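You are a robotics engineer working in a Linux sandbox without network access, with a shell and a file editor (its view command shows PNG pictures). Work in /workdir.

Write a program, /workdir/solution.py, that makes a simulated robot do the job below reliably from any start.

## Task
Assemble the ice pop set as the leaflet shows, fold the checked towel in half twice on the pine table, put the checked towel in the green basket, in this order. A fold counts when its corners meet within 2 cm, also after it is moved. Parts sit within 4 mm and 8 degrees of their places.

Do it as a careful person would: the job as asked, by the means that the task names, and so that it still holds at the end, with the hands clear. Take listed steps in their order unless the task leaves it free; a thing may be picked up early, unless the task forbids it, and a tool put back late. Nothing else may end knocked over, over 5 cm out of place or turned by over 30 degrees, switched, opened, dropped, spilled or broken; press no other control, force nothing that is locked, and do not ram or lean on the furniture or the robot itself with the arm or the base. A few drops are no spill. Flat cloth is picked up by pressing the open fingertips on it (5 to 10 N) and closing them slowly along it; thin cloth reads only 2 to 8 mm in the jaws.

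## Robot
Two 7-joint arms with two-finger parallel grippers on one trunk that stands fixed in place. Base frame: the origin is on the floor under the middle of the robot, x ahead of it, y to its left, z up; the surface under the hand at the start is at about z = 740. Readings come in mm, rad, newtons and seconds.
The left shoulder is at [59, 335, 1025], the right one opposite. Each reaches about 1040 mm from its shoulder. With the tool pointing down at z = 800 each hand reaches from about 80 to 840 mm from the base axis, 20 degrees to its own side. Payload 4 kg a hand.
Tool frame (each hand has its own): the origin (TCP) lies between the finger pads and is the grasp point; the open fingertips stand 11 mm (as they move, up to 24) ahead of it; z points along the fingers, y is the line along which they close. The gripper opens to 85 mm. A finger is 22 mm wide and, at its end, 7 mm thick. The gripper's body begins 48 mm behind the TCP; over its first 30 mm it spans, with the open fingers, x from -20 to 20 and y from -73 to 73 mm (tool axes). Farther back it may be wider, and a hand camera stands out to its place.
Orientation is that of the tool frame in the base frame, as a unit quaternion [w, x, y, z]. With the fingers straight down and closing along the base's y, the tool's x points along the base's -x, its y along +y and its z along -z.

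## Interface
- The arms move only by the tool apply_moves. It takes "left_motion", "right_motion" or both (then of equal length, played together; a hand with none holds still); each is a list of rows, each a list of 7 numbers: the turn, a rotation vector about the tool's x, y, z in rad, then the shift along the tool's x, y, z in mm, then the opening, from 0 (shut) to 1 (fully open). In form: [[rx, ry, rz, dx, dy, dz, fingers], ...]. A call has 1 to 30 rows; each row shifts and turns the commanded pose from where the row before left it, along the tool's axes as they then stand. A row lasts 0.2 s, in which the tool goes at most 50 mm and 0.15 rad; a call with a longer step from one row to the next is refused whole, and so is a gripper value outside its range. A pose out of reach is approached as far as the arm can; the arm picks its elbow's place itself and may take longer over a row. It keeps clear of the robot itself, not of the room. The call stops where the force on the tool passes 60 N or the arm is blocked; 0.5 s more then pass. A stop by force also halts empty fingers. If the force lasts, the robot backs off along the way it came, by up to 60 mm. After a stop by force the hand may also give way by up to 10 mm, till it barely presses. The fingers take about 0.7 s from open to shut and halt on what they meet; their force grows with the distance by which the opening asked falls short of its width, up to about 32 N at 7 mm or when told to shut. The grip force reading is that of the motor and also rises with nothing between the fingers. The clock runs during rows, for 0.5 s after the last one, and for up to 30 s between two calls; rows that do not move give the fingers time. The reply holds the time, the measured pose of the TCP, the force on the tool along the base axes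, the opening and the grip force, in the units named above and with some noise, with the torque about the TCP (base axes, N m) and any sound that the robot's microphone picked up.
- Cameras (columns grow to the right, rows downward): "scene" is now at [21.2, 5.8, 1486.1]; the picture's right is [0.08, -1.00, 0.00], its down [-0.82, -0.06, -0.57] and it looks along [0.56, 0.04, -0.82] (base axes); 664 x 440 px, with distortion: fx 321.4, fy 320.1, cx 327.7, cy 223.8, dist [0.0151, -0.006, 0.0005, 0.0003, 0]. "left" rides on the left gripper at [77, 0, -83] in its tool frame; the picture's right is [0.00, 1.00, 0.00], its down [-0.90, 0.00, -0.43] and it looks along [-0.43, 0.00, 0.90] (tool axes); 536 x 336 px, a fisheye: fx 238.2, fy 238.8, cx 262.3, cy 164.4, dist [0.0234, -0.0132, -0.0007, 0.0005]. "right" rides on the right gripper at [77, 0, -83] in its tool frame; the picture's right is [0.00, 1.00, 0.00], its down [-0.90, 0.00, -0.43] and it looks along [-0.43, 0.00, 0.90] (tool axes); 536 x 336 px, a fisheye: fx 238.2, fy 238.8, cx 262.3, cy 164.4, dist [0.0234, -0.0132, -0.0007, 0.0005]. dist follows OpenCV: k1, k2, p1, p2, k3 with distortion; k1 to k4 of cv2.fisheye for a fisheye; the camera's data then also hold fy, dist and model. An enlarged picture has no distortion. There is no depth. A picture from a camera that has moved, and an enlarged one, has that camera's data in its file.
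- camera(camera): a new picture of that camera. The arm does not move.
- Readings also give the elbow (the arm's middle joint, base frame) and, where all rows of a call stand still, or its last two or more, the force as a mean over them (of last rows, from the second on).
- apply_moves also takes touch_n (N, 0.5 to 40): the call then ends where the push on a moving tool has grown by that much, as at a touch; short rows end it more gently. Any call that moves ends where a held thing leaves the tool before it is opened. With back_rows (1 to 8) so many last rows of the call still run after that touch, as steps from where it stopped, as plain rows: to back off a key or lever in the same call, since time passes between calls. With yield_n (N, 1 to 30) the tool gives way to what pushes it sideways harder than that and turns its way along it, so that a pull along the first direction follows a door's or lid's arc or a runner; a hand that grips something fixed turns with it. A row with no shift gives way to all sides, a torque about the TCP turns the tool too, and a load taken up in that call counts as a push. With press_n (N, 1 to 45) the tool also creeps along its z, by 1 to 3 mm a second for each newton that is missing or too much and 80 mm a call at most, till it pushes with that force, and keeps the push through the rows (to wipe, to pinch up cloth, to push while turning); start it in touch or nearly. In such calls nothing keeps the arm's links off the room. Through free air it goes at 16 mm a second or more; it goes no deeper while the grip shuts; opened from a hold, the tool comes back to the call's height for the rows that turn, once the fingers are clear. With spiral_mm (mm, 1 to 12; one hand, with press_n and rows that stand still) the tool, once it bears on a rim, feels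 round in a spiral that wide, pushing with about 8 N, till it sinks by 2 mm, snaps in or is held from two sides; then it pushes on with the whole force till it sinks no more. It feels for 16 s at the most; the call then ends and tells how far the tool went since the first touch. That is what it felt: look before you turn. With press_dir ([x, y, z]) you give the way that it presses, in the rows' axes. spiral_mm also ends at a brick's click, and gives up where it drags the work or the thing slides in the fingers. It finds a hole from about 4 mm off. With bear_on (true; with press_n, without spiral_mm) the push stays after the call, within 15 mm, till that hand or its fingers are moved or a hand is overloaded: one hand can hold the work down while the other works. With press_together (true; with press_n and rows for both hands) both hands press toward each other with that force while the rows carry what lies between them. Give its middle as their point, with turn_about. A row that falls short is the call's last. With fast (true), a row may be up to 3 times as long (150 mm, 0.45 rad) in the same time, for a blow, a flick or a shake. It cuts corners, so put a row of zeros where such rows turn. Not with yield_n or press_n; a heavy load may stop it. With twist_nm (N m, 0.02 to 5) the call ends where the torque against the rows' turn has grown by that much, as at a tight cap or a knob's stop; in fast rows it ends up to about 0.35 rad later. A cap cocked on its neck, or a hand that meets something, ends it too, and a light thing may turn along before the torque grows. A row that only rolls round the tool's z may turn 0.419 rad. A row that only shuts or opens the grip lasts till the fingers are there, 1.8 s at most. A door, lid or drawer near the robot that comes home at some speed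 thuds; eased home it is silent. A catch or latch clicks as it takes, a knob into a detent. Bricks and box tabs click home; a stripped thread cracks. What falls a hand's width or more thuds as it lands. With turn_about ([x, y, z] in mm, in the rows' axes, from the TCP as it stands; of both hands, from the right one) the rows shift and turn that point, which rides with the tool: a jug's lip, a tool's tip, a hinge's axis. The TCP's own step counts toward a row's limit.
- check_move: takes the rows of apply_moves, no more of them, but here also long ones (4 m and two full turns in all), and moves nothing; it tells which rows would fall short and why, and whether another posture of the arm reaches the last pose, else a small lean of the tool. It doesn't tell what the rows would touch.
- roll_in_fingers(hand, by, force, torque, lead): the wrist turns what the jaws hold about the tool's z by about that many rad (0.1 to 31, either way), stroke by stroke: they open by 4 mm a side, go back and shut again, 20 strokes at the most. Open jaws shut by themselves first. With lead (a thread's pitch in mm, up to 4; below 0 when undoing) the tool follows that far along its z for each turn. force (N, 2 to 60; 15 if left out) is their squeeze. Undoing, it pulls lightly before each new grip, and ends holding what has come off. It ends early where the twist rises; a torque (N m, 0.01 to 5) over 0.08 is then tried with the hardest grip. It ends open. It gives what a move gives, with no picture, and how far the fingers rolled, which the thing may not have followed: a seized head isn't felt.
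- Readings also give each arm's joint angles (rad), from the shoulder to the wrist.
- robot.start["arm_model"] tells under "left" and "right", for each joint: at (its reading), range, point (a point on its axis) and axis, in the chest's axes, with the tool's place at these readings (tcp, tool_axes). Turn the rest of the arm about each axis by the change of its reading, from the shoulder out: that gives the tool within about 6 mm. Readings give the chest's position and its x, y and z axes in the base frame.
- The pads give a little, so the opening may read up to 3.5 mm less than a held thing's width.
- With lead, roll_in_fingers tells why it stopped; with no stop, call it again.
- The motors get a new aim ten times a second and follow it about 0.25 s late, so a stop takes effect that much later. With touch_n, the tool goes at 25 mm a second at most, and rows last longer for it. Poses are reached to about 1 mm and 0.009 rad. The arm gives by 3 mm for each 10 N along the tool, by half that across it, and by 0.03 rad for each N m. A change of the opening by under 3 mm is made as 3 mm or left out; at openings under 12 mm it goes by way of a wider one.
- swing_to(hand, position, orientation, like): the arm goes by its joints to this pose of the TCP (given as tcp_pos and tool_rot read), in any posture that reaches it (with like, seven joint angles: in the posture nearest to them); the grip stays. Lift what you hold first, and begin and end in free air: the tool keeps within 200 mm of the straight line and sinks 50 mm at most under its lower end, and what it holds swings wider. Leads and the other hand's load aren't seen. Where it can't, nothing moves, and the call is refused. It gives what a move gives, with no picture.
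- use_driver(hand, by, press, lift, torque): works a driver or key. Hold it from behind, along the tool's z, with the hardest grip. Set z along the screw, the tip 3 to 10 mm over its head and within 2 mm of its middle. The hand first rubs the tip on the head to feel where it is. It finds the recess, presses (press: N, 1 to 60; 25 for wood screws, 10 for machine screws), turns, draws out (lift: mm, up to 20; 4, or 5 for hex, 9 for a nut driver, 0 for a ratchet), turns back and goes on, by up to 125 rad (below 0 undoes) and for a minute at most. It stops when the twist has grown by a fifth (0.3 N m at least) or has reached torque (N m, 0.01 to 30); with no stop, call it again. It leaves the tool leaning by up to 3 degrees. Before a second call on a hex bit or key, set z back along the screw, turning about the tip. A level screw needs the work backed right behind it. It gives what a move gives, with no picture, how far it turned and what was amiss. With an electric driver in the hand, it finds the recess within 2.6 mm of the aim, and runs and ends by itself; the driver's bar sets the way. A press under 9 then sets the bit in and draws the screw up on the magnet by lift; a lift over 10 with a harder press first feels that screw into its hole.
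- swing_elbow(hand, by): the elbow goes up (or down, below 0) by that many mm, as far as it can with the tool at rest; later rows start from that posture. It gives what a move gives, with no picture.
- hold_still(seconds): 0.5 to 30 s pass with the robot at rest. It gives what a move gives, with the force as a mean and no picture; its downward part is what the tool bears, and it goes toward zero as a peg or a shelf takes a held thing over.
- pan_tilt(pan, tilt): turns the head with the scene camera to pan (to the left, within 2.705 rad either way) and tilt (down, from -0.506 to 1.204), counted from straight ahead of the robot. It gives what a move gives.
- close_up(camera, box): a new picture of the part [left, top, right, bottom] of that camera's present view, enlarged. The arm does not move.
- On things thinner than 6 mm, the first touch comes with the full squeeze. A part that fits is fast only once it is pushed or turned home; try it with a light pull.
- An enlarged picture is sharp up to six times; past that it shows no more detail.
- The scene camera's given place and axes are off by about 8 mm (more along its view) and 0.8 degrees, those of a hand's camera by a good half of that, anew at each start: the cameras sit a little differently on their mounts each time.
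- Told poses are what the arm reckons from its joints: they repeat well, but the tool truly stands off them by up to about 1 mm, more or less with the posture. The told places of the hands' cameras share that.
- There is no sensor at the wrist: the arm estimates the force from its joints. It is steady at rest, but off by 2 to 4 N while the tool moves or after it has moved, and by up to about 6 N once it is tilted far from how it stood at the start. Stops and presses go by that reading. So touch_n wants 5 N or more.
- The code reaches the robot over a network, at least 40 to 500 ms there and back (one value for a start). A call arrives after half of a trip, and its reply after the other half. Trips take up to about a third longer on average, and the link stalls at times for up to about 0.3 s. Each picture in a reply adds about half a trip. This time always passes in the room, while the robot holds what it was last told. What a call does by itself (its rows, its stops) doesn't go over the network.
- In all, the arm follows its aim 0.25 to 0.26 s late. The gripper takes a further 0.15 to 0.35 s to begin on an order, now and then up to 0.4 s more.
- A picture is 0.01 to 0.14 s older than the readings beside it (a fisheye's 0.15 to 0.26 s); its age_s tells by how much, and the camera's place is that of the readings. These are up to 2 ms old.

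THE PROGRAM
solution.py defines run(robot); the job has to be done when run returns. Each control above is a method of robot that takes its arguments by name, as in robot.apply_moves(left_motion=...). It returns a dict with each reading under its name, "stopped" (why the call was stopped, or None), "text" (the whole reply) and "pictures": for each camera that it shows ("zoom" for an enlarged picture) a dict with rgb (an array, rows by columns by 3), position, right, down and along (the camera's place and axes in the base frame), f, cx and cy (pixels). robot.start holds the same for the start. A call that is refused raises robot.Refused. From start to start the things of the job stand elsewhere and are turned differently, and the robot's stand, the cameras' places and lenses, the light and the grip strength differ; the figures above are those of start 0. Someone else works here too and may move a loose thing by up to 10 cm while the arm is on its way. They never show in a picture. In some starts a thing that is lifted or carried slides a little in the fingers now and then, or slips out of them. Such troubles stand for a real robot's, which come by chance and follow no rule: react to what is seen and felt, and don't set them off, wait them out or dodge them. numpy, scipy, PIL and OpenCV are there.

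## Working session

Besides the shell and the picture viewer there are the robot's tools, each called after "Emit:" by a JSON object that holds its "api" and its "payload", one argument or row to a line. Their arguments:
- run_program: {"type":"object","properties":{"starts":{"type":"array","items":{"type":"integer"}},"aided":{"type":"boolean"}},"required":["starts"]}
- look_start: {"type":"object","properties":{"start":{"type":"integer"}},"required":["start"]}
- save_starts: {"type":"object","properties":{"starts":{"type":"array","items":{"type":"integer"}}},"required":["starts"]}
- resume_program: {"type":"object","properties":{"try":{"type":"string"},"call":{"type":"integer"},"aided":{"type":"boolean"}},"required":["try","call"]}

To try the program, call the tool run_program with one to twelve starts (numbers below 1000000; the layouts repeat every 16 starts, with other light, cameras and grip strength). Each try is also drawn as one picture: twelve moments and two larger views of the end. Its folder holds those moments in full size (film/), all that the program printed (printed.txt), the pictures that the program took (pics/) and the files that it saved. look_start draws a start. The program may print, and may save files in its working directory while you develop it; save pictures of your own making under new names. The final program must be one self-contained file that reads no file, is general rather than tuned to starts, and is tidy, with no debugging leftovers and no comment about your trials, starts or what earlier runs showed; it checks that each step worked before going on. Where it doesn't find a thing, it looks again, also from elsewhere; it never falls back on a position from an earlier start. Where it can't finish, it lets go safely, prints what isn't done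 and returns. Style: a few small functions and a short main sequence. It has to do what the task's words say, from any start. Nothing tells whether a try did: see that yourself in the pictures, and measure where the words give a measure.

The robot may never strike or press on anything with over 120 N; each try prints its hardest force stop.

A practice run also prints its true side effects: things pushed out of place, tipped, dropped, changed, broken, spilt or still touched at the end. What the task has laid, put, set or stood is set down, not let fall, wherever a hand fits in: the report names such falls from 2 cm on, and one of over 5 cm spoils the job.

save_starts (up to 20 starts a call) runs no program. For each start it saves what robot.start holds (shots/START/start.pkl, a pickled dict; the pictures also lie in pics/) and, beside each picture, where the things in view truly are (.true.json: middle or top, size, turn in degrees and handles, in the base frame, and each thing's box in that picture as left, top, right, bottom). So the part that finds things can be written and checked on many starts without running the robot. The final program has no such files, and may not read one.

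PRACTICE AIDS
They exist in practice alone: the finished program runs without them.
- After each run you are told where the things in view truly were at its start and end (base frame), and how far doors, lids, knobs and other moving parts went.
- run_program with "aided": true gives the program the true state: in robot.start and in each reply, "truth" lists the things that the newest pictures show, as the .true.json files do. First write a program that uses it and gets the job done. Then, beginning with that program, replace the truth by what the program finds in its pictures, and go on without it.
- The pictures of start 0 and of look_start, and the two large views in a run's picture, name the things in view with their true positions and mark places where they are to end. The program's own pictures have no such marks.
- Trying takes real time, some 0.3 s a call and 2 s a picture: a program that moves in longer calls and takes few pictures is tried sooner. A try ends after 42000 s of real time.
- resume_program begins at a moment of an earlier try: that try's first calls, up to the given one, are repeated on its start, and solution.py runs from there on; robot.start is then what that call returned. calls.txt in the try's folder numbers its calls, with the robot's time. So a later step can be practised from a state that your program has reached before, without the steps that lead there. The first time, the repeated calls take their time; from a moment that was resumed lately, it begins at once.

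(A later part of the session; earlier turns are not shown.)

```bash
cd /workdir && ls && wc -l src/*.py && cat mk.sh
```

```text
__pycache__
dev
last.sh
mk.sh
mont.py
o.sh
pics
runs
shots
solution.py
src
start0
tagpics.py
truth.py
   72 src/a_base.py
   63 src/b_kin.py
  187 src/c_rig.py
  100 src/d_calib.py
  179 src/e_shapes.py
  183 src/f_find.py
  189 src/g_plan.py
  236 src/h_assemble.py
  118 src/i_towel.py
  274 src/j_fold.py
   17 src/z_main.py
 1618 total
#!/bin/bash
# mk.sh EXPERIMENT : src/*.py + dev hooks + experiment (defines job(robot))
cd /workdir; cat src/[a-y]_*.py dev/hooks.py "$@" > solution.py; python3 -m py_compile solution.py; date
```

```bash
cd /workdir && cat src/a_base.py src/b_kin.py src/c_rig.py
```

```text
"""Assembles the ice pop set, folds the checked towel twice and lays it in the green basket.

Lengths are in mm, angles in rad and forces in N. A pose is a pair (position, rotation matrix).
"""
from contextlib import suppress
from dataclasses import dataclass, replace
from functools import cache, partial
from itertools import islice

import cv2
import numpy as np
from scipy import ndimage
from scipy.optimize import least_squares
from scipy.spatial import ConvexHull, KDTree
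from scipy.spatial.transform import Rotation
from scipy.stats import theilslopes

UP = np.array([0.0, 0.0, 1.0])
TABLE = 740.0


class Unfinished(Exception):
    """A step could not be done."""


class Mishap(Exception):
    """Something was not as expected; the step is tried again after a new look."""


# ---------------------------------------------------------------- geometry

def norm(v):
    return np.linalg.norm(v, axis=-1)


def unit(v):
    v = np.asarray(v, float)
    return v / np.maximum(norm(v), 1e-9)[..., None]


def turn(rotation_vector):
    return Rotation.from_rotvec(rotation_vector).as_matrix()


def turn_of(matrix):
    return Rotation.from_matrix(matrix).as_rotvec()


def turn_onto(a, b):
    """The smallest rotation vector that takes the unit vector a to b."""
    return unit(np.cross(a, b)) * np.arctan2(norm(np.cross(a, b)), a @ b)


def heading(angle):
    angle = np.asarray(angle, float)
    return np.stack([np.cos(angle), np.sin(angle), 0 * angle], axis=-1)


def frame(z, y):
    """The rotation whose z axis is z and whose y axis is nearest to y."""
    z = unit(z)
    x = unit(np.cross(y, z))
    return np.stack(np.broadcast_arrays(x, np.cross(z, x), z), axis=-1)


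def shifted(pose, by):
    return pose[0] + by, pose[1]


def backed(pose, by):
    """The pose drawn back along the fingers."""
    return pose[0] - by * pose[1][..., 2], pose[1]


# ---------------------------------------------------------------- the arms

UPPER_ARM, FOREARM, WRIST_TO_TCP = 420.8, 314.4, 309.5
JOINT_LOW = np.array([-1.9, -0.9, -3.05, 0.035, -2.6, 0.12, -2.95])
JOINT_HIGH = np.array([1.9, 2.2, 3.05, 2.53, 2.6, 2.04, 2.95])
SIDE = {"left": 1.0, "right": -1.0}
SHOULDER = {hand: np.array([60.0, 335.0 * side, 1025.0]) for hand, side in SIDE.items()}
FULL_OPENING = 85.0
CAMERA_ON_HAND = np.array([77.0, 0.0, -83.0])


def posture(hand, p, R):
    """Joint angles with the elbow up for N tool poses, and the room left to their limits."""
    p, R, side = np.reshape(p, (-1, 3)), np.reshape(R, (-1, 3, 3)), SIDE[hand]
    reach = p - WRIST_TO_TCP * R[:, :, 2] - SHOULDER[hand]
    length = norm(reach)
    lift = np.arccos(np.clip((UPPER_ARM**2 - FOREARM**2 + length**2) / (2 * length * UPPER_ARM), -1, 1))
    bend = np.arccos(np.clip((length**2 - UPPER_ARM**2 - FOREARM**2) / (2 * FOREARM * UPPER_ARM), -1, 1))
    swivel, lean = np.arctan2(reach[:, 1], reach[:, 0]), np.arccos(reach[:, 2] / length) - lift
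    forearm = Rotation.from_euler("ZY", np.column_stack([swivel, lean + bend])).as_matrix()
    wrist = forearm.transpose(0, 2, 1) @ R * [-1, -1, 1]
    q = np.column_stack([
        -side * swivel, lean, 0 * lean, bend, side * np.arctan2(wrist[:, 1, 2], wrist[:, 0, 2]),
        np.arccos(np.clip(wrist[:, 2, 2], -1, 1)), side * np.arctan2(wrist[:, 2, 1], -wrist[:, 2, 0])])
    room = np.minimum(q - JOINT_LOW, JOINT_HIGH - q).min(axis=1)
    return q, np.minimum(room, (UPPER_ARM + FOREARM - 6 - length) / 60)


def fingertip(opening):
    """How far the fingertips stand ahead of the TCP."""
    return np.sqrt(57.15**2 - (opening / 2 - 6) ** 2) - 33


def by_tips(point, R, opening=0.0):
    """The tool pose that puts the fingertips at the point."""
    return point - R[:, 2] * fingertip(opening), R


def between(a, b, step=45.0, rows=None):
    """Poses one row apart on the straight way from a to b."""
    swing = turn_of(a[1].T @ b[1])
    rows = rows or int(max(norm(b[0] - a[0]) / step, norm(swing) / 0.14)) + 1
    return [(a[0] + (b[0] - a[0]) * t, a[1] @ turn(swing * t)) for t in np.arange(1, rows + 1) / rows]


def sweep(hand, a, b):
    """Poses on the straight way from a to b, turned as evenly moving joints would turn the tool."""
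    first, last = (posture(hand, *pose)[0][0] for pose in (a, b))
    side, poses = SIDE[hand], []
    for t in (0.2, 0.4, 0.6, 0.8):
        q = first + (last - first) * t
        arm = Rotation.from_euler("ZY", [-side * q[0], q[1] + q[3]])
        wrist = Rotation.from_euler("ZYZ", [side * q[4], q[5], side * q[6]])
        poses.append((a[0] + (b[0] - a[0]) * t, (arm * wrist).as_matrix() * [-1, -1, 1]))
    return [*poses, b]


def viewpoint(eye, target, azimuth):
    """The tool pose that puts the hand's camera at eye, on that side of the hand, facing target."""
    R = frame(np.subtract(target, eye), -np.cross(UP, heading(azimuth))) @ turn([0, 0.2, 0])
    return eye - R @ CAMERA_ON_HAND, R


# ---------------------------------------------------------------- moving and looking

class View:
    """An undistorted picture with its camera, whose told place can be corrected."""

    def __init__(self, camera, picture, mount, error, arms, subject):
        self.camera, self.mount, self.rgb, self.arms, self.subject = camera, mount, picture["rgb"], arms, subject
        self.likeness = cache(partial(likeness, self.rgb))
        self.f, self.centre = picture["f"], np.array([picture["cx"], picture["cy"]])
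        self.told_eye = np.array(picture["position"], float)
        self.told_axes = np.column_stack([picture[k] for k in ("right", "down", "along")])
        self.size = np.array(self.rgb.shape[1::-1])
        self.correct(error)

    def correct(self, error):
        self.eye = self.told_eye + self.mount @ error[:3]
        self.axes = turn(self.mount @ error[3:]) @ self.told_axes

    def project(self, points):
        local = (points - self.eye) @ self.axes
        return self.centre + self.f * local[..., :2] / np.maximum(local[..., 2:], 1.0)

    def rays(self, pixels):
        flat = (pixels - self.centre) / self.f
        return unit(np.concatenate([flat, np.ones_like(flat[..., :1])], axis=-1) @ self.axes.T)

    def on_level(self, pixels, z):
        rays = self.rays(pixels)
        return self.eye + rays * ((z - self.eye[2]) / rays[..., 2])[..., None]

    def shows(self, points, border=1):
        pixels = self.project(points)
        return ((pixels > border) & (pixels < self.size - 1 - border)).all(axis=-1)

    def read(self, image, points):
        return sample(image, self.project(points))


def sample(image, pixels):
    """The image's values at these pixel positions, interpolated."""
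    flat = pixels.reshape(-1, 2).astype(np.float32)
    padded = np.zeros((len(flat) // 1024 + 1, 1024, 2), np.float32)
    padded.reshape(-1, 2)[:len(flat)] = flat
    values = cv2.remap(image, padded, None, cv2.INTER_LINEAR, borderMode=cv2.BORDER_CONSTANT)
    values = values.reshape(-1, *image.shape[2:])[:len(flat)]
    return values.reshape(pixels.shape[:-1] + image.shape[2:])


class Rig:
    """The robot, with the poses last asked of its hands and the errors of its cameras."""

    def __init__(self, robot):
        self.robot, self.state = robot, robot.start
        self.aim = {hand: self.pose(hand) for hand in SIDE}
        self.opening = {hand: FULL_OPENING for hand in SIDE}
        self.lens = dict(robot.start["pictures"])
        self.error = {camera: np.zeros(6) for camera in self.lens}

    def call(self, control, **arguments):
        try:
            reply = getattr(self.robot, control)(**arguments)
        except self.robot.Refused as refusal:
            raise Mishap(f"{control} was refused: {refusal}") from None
        if "left_tcp_pos" in reply:
            self.state = reply
        return reply

    def pose(self, hand):
        w, x, y, z = self.state[hand + "_tool_rot"]
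        return np.array(self.state[hand + "_tcp_pos"]), Rotation.from_quat([x, y, z, w]).as_matrix()

    def width(self, hand):
        return self.state[hand + "_gripper_width"]

    def force(self, hand):
        return np.array(self.state[hand + "_ft_force"])

    def rows(self, hand, way, openings=None):
        rows, (p0, R0) = [], self.aim[hand]
        for (p, R), opening in zip(way, openings or [self.opening[hand]] * len(way)):
            rows.append([*map(float, turn_of(R0.T @ R)), *map(float, R0.T @ (p - p0)),
                         float(opening) / FULL_OPENING])
            p0, R0 = p, R
        return rows

    def follow(self, ways, openings=None, **options):
        """Plays one row for each pose in ways, a list for each hand. False if that was cut short."""
        rows = {hand: self.rows(hand, way, openings) for hand, way in ways.items()}
        for first in range(0, len(next(iter(rows.values()))), 30):
            motions = {hand + "_motion": rows[hand][first:first + 30] for hand in ways}
            reply = self.call("apply_moves", **motions, **options)
            for hand in ways:
                self.opening[hand] = motions[hand + "_motion"][-1][6] * FULL_OPENING
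            if reply["stopped"] or "out of reach" in reply["text"]:
                self.aim.update({hand: self.pose(hand) for hand in ways})
                return False
        self.aim.update({hand: way[-1] for hand, way in ways.items()})
        return True

    def route(self, hand, poses, step=45.0):
        stops = [self.aim[hand], *poses]
        return [pose for a, b in zip(stops, stops[1:]) for pose in between(a, b, step)]

    def move(self, hand, *poses, step=45.0, **options):
        """Goes in straight lines through the poses. False if that was cut short."""
        way = self.route(hand, poses, step)
        return self.follow({hand: way + way[-1:]}, **options)

    def go(self, hand, *poses, **options):
        if not self.move(hand, *poses, **options):
            raise Mishap(f"the {hand} hand was stopped ({self.state['stopped'] or 'out of reach'})")

    def go_together(self, *stops, step=45.0):
        """Takes both hands through the stops, each with a pose for either hand, in the same time."""
        ways = {hand: [] for hand in SIDE}
        for a, b in zip([self.aim, *stops], stops):
            rows = max(len(between(a[hand], b[hand], step)) for hand in SIDE)
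            for hand in SIDE:
                ways[hand] += between(a[hand], b[hand], step, rows)
        if not self.follow({hand: way + way[-1:] for hand, way in ways.items()}):
            raise Mishap(f"the hands were stopped ({self.state['stopped'] or 'out of reach'})")

    def grip(self, hand, *openings):
        return self.follow({hand: [self.aim[hand]] * len(openings)}, list(openings))

    def press(self, ways, openings, force):
        """Follows the ways with the fingertips pressed on the table. The arm gives 0.3 mm a newton."""
        self.follow(ways, openings, press_n=force)
        self.aim.update({hand: (self.pose(hand)[0] - 0.3 * force * UP, self.aim[hand][1]) for hand in ways})

    def rise(self, hand):
        """Lifts the empty hand straight up to the height for carrying, and takes its aim anew."""
        for _ in range(3):
            if self.aim[hand][0][2] < CARRY - 5:
                self.move(hand, way_up(self.aim[hand])[0], step=30)
                self.aim[hand] = self.pose(hand)[0], self.aim[hand][1]

    def reaches(self, hand, poses):
        """Whether the arm could go in straight lines through the poses."""
        way = self.route(hand, poses)
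        rows = self.rows(hand, way[::-(len(way) // 30 + 1)][::-1])
        return "every row is in reach" in self.call("check_move", **{hand + "_motion": rows})["text"]

    def travel(self, hand, pose):
        """Goes to a pose in free air, turning the way that the wrist allows."""
        now, poses = self.state[hand + "_joint angles"], sweep(hand, self.aim[hand], pose)
        elbow_up = abs(now[0]) < 2 and now[1] > -0.9 and abs(now[2]) < 1.2 and now[5] > 0
        if elbow_up and self.reaches(hand, poses):
            self.go(hand, *poses)
        else:
            self.swing(hand, pose)

    def swing(self, hand, pose):
        """Goes by the joints to the pose, with the elbow up."""
        x, y, z, w = map(float, Rotation.from_matrix(pose[1]).as_quat())
        self.call("swing_to", hand=hand, position=list(map(float, pose[0])),
                  orientation=[w, x, y, z], like=list(map(float, posture(hand, *pose)[0][0])))
        self.aim[hand] = pose

    def face_table(self):
        self.call("pan_tilt", pan=0.05, tilt=0.95)
        self.lens["scene"] = self.call("camera", camera="scene")["pictures"]["scene"]

    def look(self, camera, point, radius):
        """A picture from that camera, as it stands, of what lies within radius of point."""
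        lens = self.lens[camera]
        eye = lens["position"]
        axes = np.column_stack([lens[k] for k in ("right", "down", "along")])
        mount = np.eye(3)
        if camera in SIDE:
            p, mount = self.pose(camera)
            eye, axes = p + mount @ CAMERA_ON_HAND, mount @ frame([-0.43, 0, 0.9], [-0.9, 0, -0.43])
        x, y, depth = (point - eye) @ axes
        depth = max(depth, 0.3 * np.hypot(x, y))
        corners = (np.array([[-1, -1], [1, -1], [1, 1], [-1, 1]]) * radius + [x, y]) / depth
        if camera in SIDE:
            corners = unit(corners) * np.arctan(norm(corners))[:, None]
        u, v = (corners * lens["f"] + [lens["cx"], lens["cy"]]).T
        size = np.array(lens["rgb"].shape[1::-1])
        low = np.clip([max(u[0], u[3]), max(v[0], v[1])], 0, size - 24)
        high = np.clip([min(u[1], u[2]), min(v[2], v[3])], low + 24, size)
        reply = self.call("close_up", camera=camera, box=[*map(float, low), *map(float, high)])
        arms = [piece for hand in SIDE
                for piece in arm_pieces(hand, self.pose(hand), self.width(hand), self.state[hand + "_elbow"])]
        return View(camera, reply["pictures"]["zoom"], mount, self.error[camera], arms, (point, radius))
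```

```bash
cd /workdir && cat src/d_calib.py src/e_shapes.py src/f_find.py
```

```text
# ---------------------------------------------------------------- correcting the cameras

def table_grid(low, high, pitch, z=TABLE + 1):
    x, y = np.meshgrid(*[np.arange(a, b, pitch) for a, b in zip(low, high)], indexing="ij")
    return np.stack([x, y, np.full(x.shape, z)], axis=-1)


def matched_marks(views, half, search, pitch=1.25):
    """Pixels (marks x views x 2, NaN if not found) of well-textured spots on the table."""
    grid = table_grid((180, -580), (880, 640), pitch)
    half, search = int(half / pitch), int(search / pitch)
    plans, steepness = [], []
    for view in views:
        plan = np.log(view.read(view.rgb[..., 1].astype(np.float32), grid) + 10)
        plans.append(cv2.GaussianBlur(plan, (0, 0), 1) - cv2.GaussianBlur(plan, (0, 0), 8))
        steep = (unit(view.eye - grid)[..., 2] * view.shows(grid)).astype(np.float32)
        steepness.append(cv2.erode(steep, np.ones((2 * (half + search) + 1,) * 2), borderValue=0))
    best = np.argmax(steepness, axis=0)
    texture = np.take_along_axis(np.array([cv2.cornerMinEigenVal(p, 9) for p in plans]), best[None], 0)[0]
    usable = (np.sum(np.array(steepness) > 0.45, axis=0) > 2) & (texture > 3e-6)
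    peaks = np.argwhere(usable & (texture == ndimage.maximum_filter(texture * usable, 17)))
    pixels = np.full((len(peaks), len(views), 2), np.nan)
    for n, (i, j) in enumerate(peaks):
        patch = plans[best[i, j]][i - half:i + half + 1, j - half:j + half + 1]
        for k, view in enumerate(views):
            if steepness[k][i, j] < 0.45:
                continue
            r = half + search
            score = cv2.matchTemplate(plans[k][i - r:i + r + 1, j - r:j + r + 1], patch, cv2.TM_CCOEFF_NORMED)
            a, b = np.unravel_index(score.argmax(), score.shape)
            if score[a, b] > 0.6 and 0 < min(a, b) and max(a, b) < 2 * search:
                shift = [a + summit(*score[a - 1:a + 2, b]), b + summit(*score[a, b - 1:b + 2]), search]
                pixels[n, k] = view.project(grid[i, j] + (np.array(shift) - search) * pitch)
    return pixels[np.isfinite(pixels[..., 0]).sum(axis=1) > 2]


def summit(before, at, after):
    """Where the parabola through three neighbouring values peaks, from the middle one."""
    return 0.5 * (before - after) / np.minimum(before - 2 * at + after, -1e-9)


def head_offset(views):
    """The shift that lays the towel's outline in the head's pictures on that in the hands' pictures.

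    Its checks repeat, so marks on them could be matched a whole check off.
    """
    grid, plans = table_grid((100, -680), (800, 300), 4), []
    for group in ([v for v in views if v.camera != "scene"], [v for v in views if v.camera == "scene"]):
        red = sum(view.read(view.likeness("towel"), grid) * view.shows(grid) for view in group)
        plans.append(ndimage.uniform_filter(red / np.maximum(sum(view.shows(grid) for view in group), 1), 10))
    score = cv2.matchTemplate(np.float32(plans[0]), np.float32(plans[1][16:-16, 16:-16]), cv2.TM_CCOEFF_NORMED)
    return 4.0 * (np.array(np.unravel_index(score.argmax(), score.shape)) - 16)


def calibrate(views, error):
    """Corrects error (six numbers a camera) so that the views agree on the marks on the table.

    Returns by how much they typically still miss each other.
    """
    cameras = sorted({view.camera for view in views})
    expected = np.tile([6.0, 6.0, 6.0, 0.01, 0.01, 0.01], len(cameras))

    def adopt(guess):
        error.update(zip(cameras, (guess * expected).reshape(-1, 6)))
        for view in views:
            view.correct(error[view.camera])

    def misses(guess, pixels, weight):
        adopt(guess)
        eyes = np.array([view.eye for view in views])
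        rays = np.stack([view.rays(pixels[:, k]) for k, view in enumerate(views)], axis=1)
        across = np.eye(3) - rays[..., :, None] * rays[..., None, :]
        level = 0.02 * np.outer(UP, UP)
        matrix = np.einsum("nk,nkij->nij", weight, across) + level + 1e-6 * np.eye(3)
        target = np.einsum("nk,nkij,kj->ni", weight, across, eyes) + level @ UP * (TABLE + 1)
        marks = np.linalg.solve(matrix, target[..., None])[..., 0]
        return np.einsum("nkij,nkj->nki", across, marks[:, None] - eyes), marks[:, 2] - TABLE - 1

    def cost(guess, pixels, weight, flat):
        miss, height = misses(guess, pixels, weight)
        return np.concatenate([(miss * np.sqrt(weight)[..., None]).ravel(), 0.3 * flat * height, guess])

    guess = np.zeros(len(expected))
    adopt(guess)
    for half, search, scales in ((45, 26, (8, 5, 3)), (45, 18, (5, 3, 2)), (16, 8, (2, 1, 0.7)), (14, 5, (0.7, 0.5))):
        if search > 10:
            guess.reshape(-1, 6)[cameras.index("scene"), :2] += head_offset(views) / expected[:2]
            adopt(guess)
        pixels = matched_marks(views, half, search)
        found = np.isfinite(pixels[..., 0])
        pixels, weight = np.nan_to_num(pixels), found.astype(float)
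        for scale in scales:
            miss, height = misses(guess, pixels, weight)
            weight = found / (1 + (norm(miss) / scale) ** 2) ** 2 + 1e-4 * found
            flat = 1 / (1 + (height / (2 * scale)) ** 2)
            guess = least_squares(cost, guess, args=(pixels, weight, flat), max_nfev=4).x
        adopt(guess)
    return np.median(norm(misses(guess, pixels, weight)[0])[found])


# ---------------------------------------------------------------- shapes and colours

RING = heading(np.arange(32) * np.pi / 16)


def box(x, y, z):
    return np.array([[a, b, c] for a in x for b in y for c in z], float)


def lathe(*rings, at=(0, 0, 0)):
    """A convex piece given by its rings (radius, height) round the z axis."""
    return np.concatenate([RING * r + UP * h + at for r, h in rings])


SOCKETS = np.array([[x, 5.8, 0.0] for x in (-96.0, -50.0, -4.0, 42.0)])
PIN = np.array([92.0, 5.8, 0.0])
DOT = np.array([0.0, -28.8, 8.0])
PEGS = np.array([[x, 72.0, 0.0] for x in (-93.0, -31.0, 31.0, 93.0)])
STICKS = ("red", "orange", "green", "purple")
STICK = [lathe((2.2, -44.5), (3.8, -40.5), (3.8, 3.5)), lathe((12.2, 3.5), (13.2, 5), (13.2, 9.5)),
         lathe((20, 9.5), (20, 12.6)), lathe((7.2, 12.6), (7.2, 38), (5.4, 42.8), (2, 44.5))]
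SHAPES = {
    "rack": [box((-120, 120), (-32, 32), (0, 8)), lathe((2.7, 8), (2.7, 51), at=PIN),
             *[lathe((20.4, 8), (20.4, 36), at=socket) for socket in SOCKETS]],
    "board": [box((-120, 120), (-95, 95), (0, 10)), *[lathe((7.5, 10), (7.5, 62), at=peg) for peg in PEGS]],
    "mold": [lathe((14, -40), (15.3, -38.5), (16.7, 40))],
    "funnel": [lathe((22.2, -26), (22.2, -17), (6.6, 2)), lathe((6.6, 2), (5.9, 26))],
    "basket": [np.concatenate([RING * 22 + np.sign(RING + 1e-9) * [x, y, 0] + UP * z
                               for x, y, z in ((88, 138, 0), (88, 138, 50))])],
    **{colour: STICK for colour in STICKS},
}


def gripper(opening):
    """The hand as boxes in the tool frame: ranges of x, y and z."""
    tip, y = fingertip(opening), opening / 2
    finger = [[(-11, 11), (y, y + 7), (tip - 38, tip)],
              [(-11, 11), (y + 7, y + 13.5), (tip - 40, tip - 6.5)],
              [(-19.5, 19.5), (min(y, 22), y + 31.5), (tip - 60, tip - 39)],
              [(-19.5, 19.5), (0, 74), (-100, tip - 60 - 0.25 * (85 - opening))]]
    mirrored = [[x, (-y[1], -y[0]), z] for x, y, z in finger]
    body = [[(-20, 20), (-38, 38), (-85, -47)], [(-40, 40), (-40, 40), (-200, -80)],
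            [(-56, -30), (-18, 18), (-120, -81)], [(35, 108), (-20, 20), (-135, -72)],
            [(35, 78), (-46, 46), (-170, -135)], [(-48, 48), (-48, 48), (-360, -200)]]
    return np.array(finger + mirrored + body, float)


def arm_pieces(hand, pose, opening, elbow):
    """The whole arm as convex pieces in the base frame."""
    joints = [SHOULDER[hand], elbow, backed(pose, WRIST_TO_TCP)[0], backed(pose, 150)[0]]
    ball = 48 * directions(30)
    links = [np.linspace(a, b, 5) for a, b in zip(joints, joints[1:])]
    return [*[pose[0] + box(*part) @ pose[1].T for part in gripper(opening)[:9]],
            *[np.concatenate([a + ball, b + ball]) for link in links for a, b in zip(link, link[1:])]]


def ramp(value, zero, one):
    return np.clip((value - zero) / (one - zero), 0, 1)


def likeness(rgb, kind):
    """How much each pixel has the colour of that kind of thing, from 0 to 1."""
    r, g, b = cv2.split(cv2.log(cv2.GaussianBlur(rgb.astype(np.float32), (0, 0), 0.8) + 4))
    u, v = r - g, b - g
    tests = {
        "red": lambda: [ramp(u + 0.45 * v, 0.3, 0.75), ramp(u - 1.5 * v, 0.1, 0.6)],
        "towel": lambda: [ramp(u + 0.8 * v, 0.12, 0.55), ramp(u - 1.5 * v, 0.1, 0.6)],
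        "pale": lambda: [ramp(v, -1.1, 0.4)],
        "orange": lambda: [ramp(u, 0.39, 0.57), ramp(u + 0.15 * v, 0.25, 0.42),
                           ramp(u + 0.8 * v, 0.4, 0.15)],
        "green": lambda: [ramp(-u - 0.3 * v, 0.0, 0.55), ramp(u, 0.2, -0.2), ramp(u + v, -0.35, -0.7)],
        "basket": lambda: [ramp(-u - 0.45 * v, 0.1, 0.4)],
        "purple": lambda: [ramp(u + v, 0.15, 0.75), ramp(v, -0.05, 0.3)],
        "funnel": lambda: [ramp(-v - 1.3 * u, 0.25, 0.7), ramp(u, -0.15, 0.05), ramp(u + 0.15 * v, 0.38, 0.22)],
        "mold": lambda: [ramp(v - u, -0.65, 0.0), ramp(v - u, 0.8, 0.45), ramp(abs(u + v + 0.08), 0.4, 0.2),
                         ramp(g, 3.7, 4.1)],
        "rack": lambda: [ramp(v - u, -0.72, -0.4), ramp(v - u, 0.1, -0.1), ramp(abs(u + v + 0.08), 0.4, 0.2),
                         ramp(g, 3.9, 4.3)],
        "wood tone": lambda: [ramp(u + 0.35 * v, -0.05, 0.3)],
        "hole": lambda: [ramp(ndimage.grey_closing(r, 11) - r, 0.2, 1.0)],
        "clutter": lambda: [np.maximum(ramp(u - 0.4 * v, 0.38, 0.28), ramp(u, 0.15, 0.05))],
    }
    return np.min(tests[kind](), axis=0)


@dataclass(eq=False)
class Thing:
    """A thing of a known shape at a pose, and the share of its outline that the pictures showed."""
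    kind: str
    p: np.ndarray
    R: np.ndarray
    seen: float = 0.0

    @property
    def axis(self):
        return self.R[:, 2]

    def at(self, local):
        return self.p + np.asarray(local) @ self.R.T

    def pieces(self):
        return [self.at(piece) for piece in SHAPES[self.kind]]


def outline(view, thing, others):
    """Points on the thing's outline in the view that nothing hides, and their outward normals."""
    def hull_of(piece):
        pixels = np.clip(view.project(piece), -5000, 5000).astype(np.float32)
        corners = cv2.convexHull(pixels, returnPoints=False)[:, 0]
        return piece[corners], pixels[corners]

    def paint(pixels, margin):
        corners = np.int32(pixels * 16)
        cv2.fillConvexPoly(covered, corners, 1, shift=4)
        if margin:
            cv2.polylines(covered, [corners], True, 1, margin, shift=4)

    covered = np.zeros(view.rgb.shape[:2], np.uint8)
    scale = view.f / max((thing.p - view.eye) @ view.axes[:, 2], 30)
    points, normals = [], []
    for piece in thing.pieces():
        corners, pixels = hull_of(piece)
        paint(pixels, 0)
        sides = np.roll(pixels, -1, axis=0) - pixels
        ends = np.concatenate([[0], np.cumsum(norm(sides))])
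        along = np.arange(0.01, ends[-1], max(2.5 * scale, 2))
        k = np.searchsorted(ends, along) - 1
        share = (along - ends[k]) / (ends[k + 1] - ends[k])
        points.append(corners[k] + share[:, None] * (np.roll(corners, -1, axis=0) - corners)[k])
        normals.append(unit(sides[k])[:, ::-1] * [1, -1])
    points, normals = np.concatenate(points), np.concatenate(normals)
    hiding = [piece for other in others for piece in other.pieces() if piece[-1, 2] + piece[0, 2] > 2 * TABLE + 14
              and norm(piece.mean(axis=0) - view.eye) < norm(thing.p - view.eye) + 25]
    for piece in hiding + view.arms:
        if ((piece - view.eye) @ view.axes[:, 2]).min() > 5:
            paint(hull_of(piece)[1], int(2 * scale) + 1)
    free = view.shows(points, 3) & (sample(covered, view.project(points) + 1.8 * normals) == 0)
    return points[free], normals[free], scale


def edges(view, thing, others, reach):
    """The outline's points, how far the colour's edge lies outside each and how clear it is."""
    points, normals, scale = outline(view, thing, others)
    step = max(reach * scale / 8, 0.6)
    across = view.project(points)[:, None] + np.arange(-11, 12)[:, None] * step * normals[:, None]
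    sums = np.cumsum(sample(view.likeness(thing.kind), across), axis=1)
    drop = (2 * sums[:, 3:-3] - sums[:, :-6] - sums[:, 6:]) / 3
    offsets = (np.arange(17) - 7.5) * step / scale
    best = np.argmax((drop * np.exp(-0.5 * (offsets / max(reach, 1.5 / scale)) ** 2))[:, 1:-1], axis=1) + 1
    before, at, after = (drop[np.arange(len(best)), best + k] for k in (-1, 0, 1))
    offset = offsets[best] + np.clip(summit(before, at, after), -0.5, 0.5) * step / scale
    return points, normals @ view.axes[:, :2].T, offset, ramp(at, 0.06, 0.3), scale


COARSE, FINE = (7, 6, 5, 3.5, 2.5, 2, 1.5, 1.5), (3, 2.5, 2, 1.5, 1.5, 1.5)


def fit(thing, views, others=(), reaches=COARSE):
    """The thing moved so that its outline lies on the edges of its colour in all the views."""
    free = np.array([1, 1, 0, 0, 0, 1] if thing.kind in ("rack", "basket") else [1, 1, 1, 1, 1, 0])
    for reach in reaches:
        stiffness, pull, support = np.diag([1, 1, 1, 400, 400, 400]) * 0.3, np.zeros(6), []
        for view in views:
            points, normals, offset, clear, scale = edges(view, thing, others, reach)
            rays = unit(points - view.eye)
            slant = rays @ view.axes[:, 2]
            normals = normals - view.axes[:, 2] * (np.sum(normals * rays, axis=1) / slant)[:, None]
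            local = normals @ thing.R
            moves = np.hstack([local, np.cross((points - thing.p) @ thing.R, local)]) * free
            weight = clear / (1 + (offset / (0.5 * reach)) ** 2) ** 2
            stiffness += moves.T * weight @ moves
            pull += moves.T @ (weight * offset)
            support.append([np.sum(clear / (1 + (offset / (0.6 + 0.6 / scale)) ** 2)), len(points)])
        change = np.linalg.solve(stiffness, pull)
        hits, counts = np.transpose(support)
        thing = Thing(thing.kind, thing.at(change[:3]), thing.R @ turn(change[3:]), hits.sum() / (counts.sum() + 10))
    return thing


# ---------------------------------------------------------------- finding the parts

AREA = np.array([[190.0, -200.0, TABLE + 2], [900.0, 680.0, TABLE + 150]])
VOXEL = 4.0


def votes(views, kind, points):
    """The mean likeness of the points over the views that show them."""
    shown = [view.shows(points) for view in views]
    total = sum(view.read(view.likeness(kind), points) * s for view, s in zip(views, shown))
    return total / np.maximum(sum(shown), 2.5)


@cache
def template(kind):
    """Points spread along the inside of a part, and points in a shell around it."""
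    rings = np.concatenate([piece[::len(RING)] for piece in SHAPES[kind]])
    k = np.arange(120)
    height = np.linspace(rings[0, 2] + 1, rings[-1, 2] - 1, len(k))
    radius, around = np.interp(height, rings[:, 2], rings[:, 0]), heading(2.39996 * k)
    inside = around * (0.6 * radius)[:, None] + UP * height[:, None]
    widest = rings[np.argmax(rings[:, 0])]
    brim = RING * (widest[0] - 4) + UP * widest[2]
    shell = around * (ndimage.maximum_filter(radius, 9) + 7)[:, None] + UP * height[:, None]
    ends = [RING[::3] * r + UP * (h + 8 * np.sign(h)) for r, _, h in rings[[0, -1]]]
    return np.concatenate([inside, brim]), np.concatenate([shell, *ends])


def directions(count):
    k = np.arange(count) + 0.5
    z = 1 - 2 * k / count
    return heading(2.39996 * k) * np.sqrt(1 - z * z)[:, None] + UP * z[:, None]


def upright_frame(axis):
    return frame(axis, [0.6, 0.8, 0.01])


def guesses(volume, kind):
    """The poses at which the part's template best matches the volume, best first."""
    inside, shell = template(kind)
    blobs = ndimage.gaussian_filter(volume, 2.2, mode="constant") - ndimage.gaussian_filter(volume, (7, 7, 2.2))
    blobs *= np.indices(volume.shape).sum(axis=0) % 2
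    blobs /= ndimage.maximum_filter(blobs, 15) + 0.1
    cells = np.column_stack(np.unravel_index(np.argsort(-blobs, axis=None)[:2500], volume.shape))
    padded = np.pad(volume, 20)
    padded[:, :, :19] = -1
    strides = np.array(padded.strides) // padded.itemsize
    middle, frames = bulk(kind), upright_frame(directions(160))

    def mean(points, R):
        offsets = np.rint((points - middle) @ R.T / VOXEL).astype(int) @ strides
        return padded.ravel()[((cells + 20) @ strides)[:, None] + offsets]

    scores = np.array([mean(inside, R).mean(axis=1) - 0.7 * mean(shell, R).clip(0).mean(axis=1) for R in frames])
    for n in np.argsort(-scores.max(axis=0)):
        R = frames[np.argmax(scores[:, n])]
        yield Thing(kind, AREA[0] + cells[n] * VOXEL - R @ middle, R)


def apart(a, b, by):
    """Whether the middle of a is farther than that from the axis of b."""
    offset = (a.p - b.p) @ b.R
    return norm(offset - UP * np.clip(offset[2], -35, 35)) > by


def bulk(kind):
    """Where a part is thickest, in its own frame."""
    return UP * {"mold": 0.0, "funnel": -14.0}.get(kind, 11.0)


def pointed(thing, axis):
    """The part turned about its bulk so that it points along axis."""
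    R = upright_frame(axis)
    return Thing(thing.kind, thing.at(bulk(thing.kind)) - R @ bulk(thing.kind), R)


def best_fit(guess, views, others):
    """The best fit from the guess, the guess end for end, and the guess upright."""
    part = fit(guess, views, others)
    if part.seen < 0.15:
        return part
    axes = [-part.axis, UP, *(directions(12) if part.kind == "funnel" else [])]
    fits = [part, *[fit(pointed(part, axis), views, others) for axis in axes]]
    return fit(max(fits, key=lambda thing: thing.seen), views, others, FINE)


def find_parts(views, kind, wanted, others):
    """Up to that many parts of one kind, apart from those among the others."""
    cells = np.moveaxis(np.mgrid[tuple(slice(a, b, VOXEL) for a, b in AREA.T)], 0, -1).astype(np.float32)
    volume = ramp(votes(views, kind, cells), 0.5 if kind == "mold" else 0.25, 1.0) ** 1.5
    known, found, tried = [thing for thing in others if thing.kind == kind], [], []
    for guess in guesses(volume, kind):
        if all(apart(guess, thing, 24) for thing in known + found) and all(apart(guess, t, 14) for t in tried):
            tried.append(guess)
            part = best_fit(guess, views, [*others, *found])
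            on_rack = any(t.kind == "rack" and norm((t.p - part.p)[:2]) < 130 for t in others)
            rests = -5 < np.concatenate(part.pieces())[:, 2].min() - TABLE < (100 if on_rack else 40)
            if part.seen > 0.35 and rests and all(apart(part, thing, 24) for thing in known + found):
                found.append(part)
            if sum(thing.seen > 0.6 for thing in found) >= wanted or len(tried) > 8 * wanted + 8:
                break
    return sorted(found, key=lambda thing: -thing.seen)[:wanted]


def best_matches(grid, maps, patterns, reach, angles):
    """The poses on the table at which the patterns, functions of x and y, match the maps; best first."""
    pitch = norm(grid[1, 0] - grid[0, 0])
    side = np.arange(-(reach // pitch), reach // pitch + 1) * pitch
    x, y = np.meshgrid(side, side, indexing="ij")
    scores = np.zeros((len(angles), *grid.shape[:2]), np.float32)
    for score, angle in zip(scores, angles):
        kernels = patterns(x * np.cos(angle) + y * np.sin(angle), y * np.cos(angle) - x * np.sin(angle))
        score += sum(cv2.filter2D(m.astype(np.float32), -1, k) for m, k in zip(maps, kernels))
    best = scores.max(axis=0)
    peaks = np.argwhere(best == ndimage.maximum_filter(best, int(100 / pitch)))
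    for i, j in sorted(peaks, key=lambda cell: -best[tuple(cell)]):
        yield np.append(grid[i, j, :2], TABLE), turn(UP * angles[scores[:, i, j].argmax()])


def rectangle(x, y, half_length, half_width, surround=1.0):
    """A pattern that adds up what is inside a rectangle, less what is just around it."""
    beyond = np.maximum(abs(x) - half_length, abs(y) - half_width)
    inside, around = beyond < 0, (beyond > 2) & (beyond < 18)
    return inside / inside.sum() - surround * around / around.sum()


def find_rack(views):
    """The rack, or None. Its coloured dots tell its ends apart."""
    def dots(rack):
        return sum(votes(views, colour, rack.at([socket + DOT]))[0] for colour, socket in zip(STICKS, SOCKETS))

    grid = table_grid(AREA[0][:2], AREA[1][:2], VOXEL, TABLE + 8)
    matches = best_matches(grid, [votes(views, "rack", grid)], lambda x, y: [rectangle(x, y, 120, 32, 1.4)],
                           150, np.arange(0, np.pi, 0.05))
    racks = [max((fit(Thing("rack", p, R * [end, end, 1]), views) for end in (1, -1)), key=dots)
             for p, R in islice(matches, 4)]
    rack = max(racks, key=lambda rack: rack.seen + 0.15 * dots(rack))
    return rack if dots(rack) > 0.4 and rack.seen > 0.25 else None


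def find_board(views):
    """The drying board: yellower than the table, with dark holes at the tops of its pegs."""
    def median(kind, z):
        grid = table_grid(AREA[0][:2], AREA[1][:2], 3, z)
        values = np.ma.array([view.read(view.likeness(kind), grid) for view in views],
                             mask=[~view.shows(grid) for view in views])
        return grid, np.ma.median(values, axis=0).filled(0)

    def patterns(x, y):
        pegs = sum(np.exp(-((x - a) ** 2 + (y - b) ** 2) / 12) for a, b, _ in PEGS)
        return rectangle(x, y, 120, 95), 3 * pegs / pegs.sum()

    grid, tone = median("wood tone", TABLE + 10)
    wood = median("clutter", TABLE + 10)[1] < 0.1
    yellower = np.clip((np.median(tone[wood & (tone > 0)]) - tone) / 0.12, -1, 1) * wood
    maps = [yellower, median("hole", TABLE + 61)[1]]
    return Thing("board", *next(best_matches(grid, maps, patterns, 180, np.arange(0, 2 * np.pi, 0.035))))


def find_clutter(views, things, board):
    """Points on whatever else stands on the table: tub, clothespins, basket and leaflet."""
    cells = np.moveaxis(np.mgrid[board.p[0] - 180:1000:5, -420:740:5, TABLE + 7:TABLE + 53:5], 0, -1)
    foreign, white, count = np.zeros((3, *cells.shape[:3]))
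    for view in views:
        known = np.zeros(view.rgb.shape[:2], np.uint8)
        for piece in view.arms + [piece for thing in things for piece in thing.pieces()]:
            if ((piece - view.eye) @ view.axes[:, 2]).min() > 5:
                cv2.fillConvexPoly(known, cv2.convexHull(np.int32(view.project(piece))), 1)
        shown = view.shows(cells) & (view.read(cv2.dilate(known, np.ones((7, 7))), cells) == 0)
        foreign += shown * view.read(ndimage.grey_closing(view.likeness("clutter"), 5), cells)
        white += shown * view.read(ndimage.grey_closing(view.likeness("rack"), 15), cells)
        count += shown
    solid = ndimage.binary_opening((count > 2) & (foreign > 0.85 * count), np.ones((3, 3, 1)))
    solid = np.logical_and.accumulate(solid, axis=2)
    tall = (solid & (white > 0.7 * count) & (cells[..., 0] > board.p[0]))[..., -1]
    tall = ndimage.binary_opening(tall, np.ones((5, 5)))
    wall = cells[tall & ~ndimage.binary_erosion(tall)][::2, -1]
    leaning = [wall + [0.3 * rise, 0, rise] for rise in range(0, 230, 10)]
    return np.concatenate([cells[solid & ~ndimage.binary_erosion(solid, border_value=1)],
                           cells[::2, ::2, -1][solid[::2, ::2, -1]], *leaning])
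```

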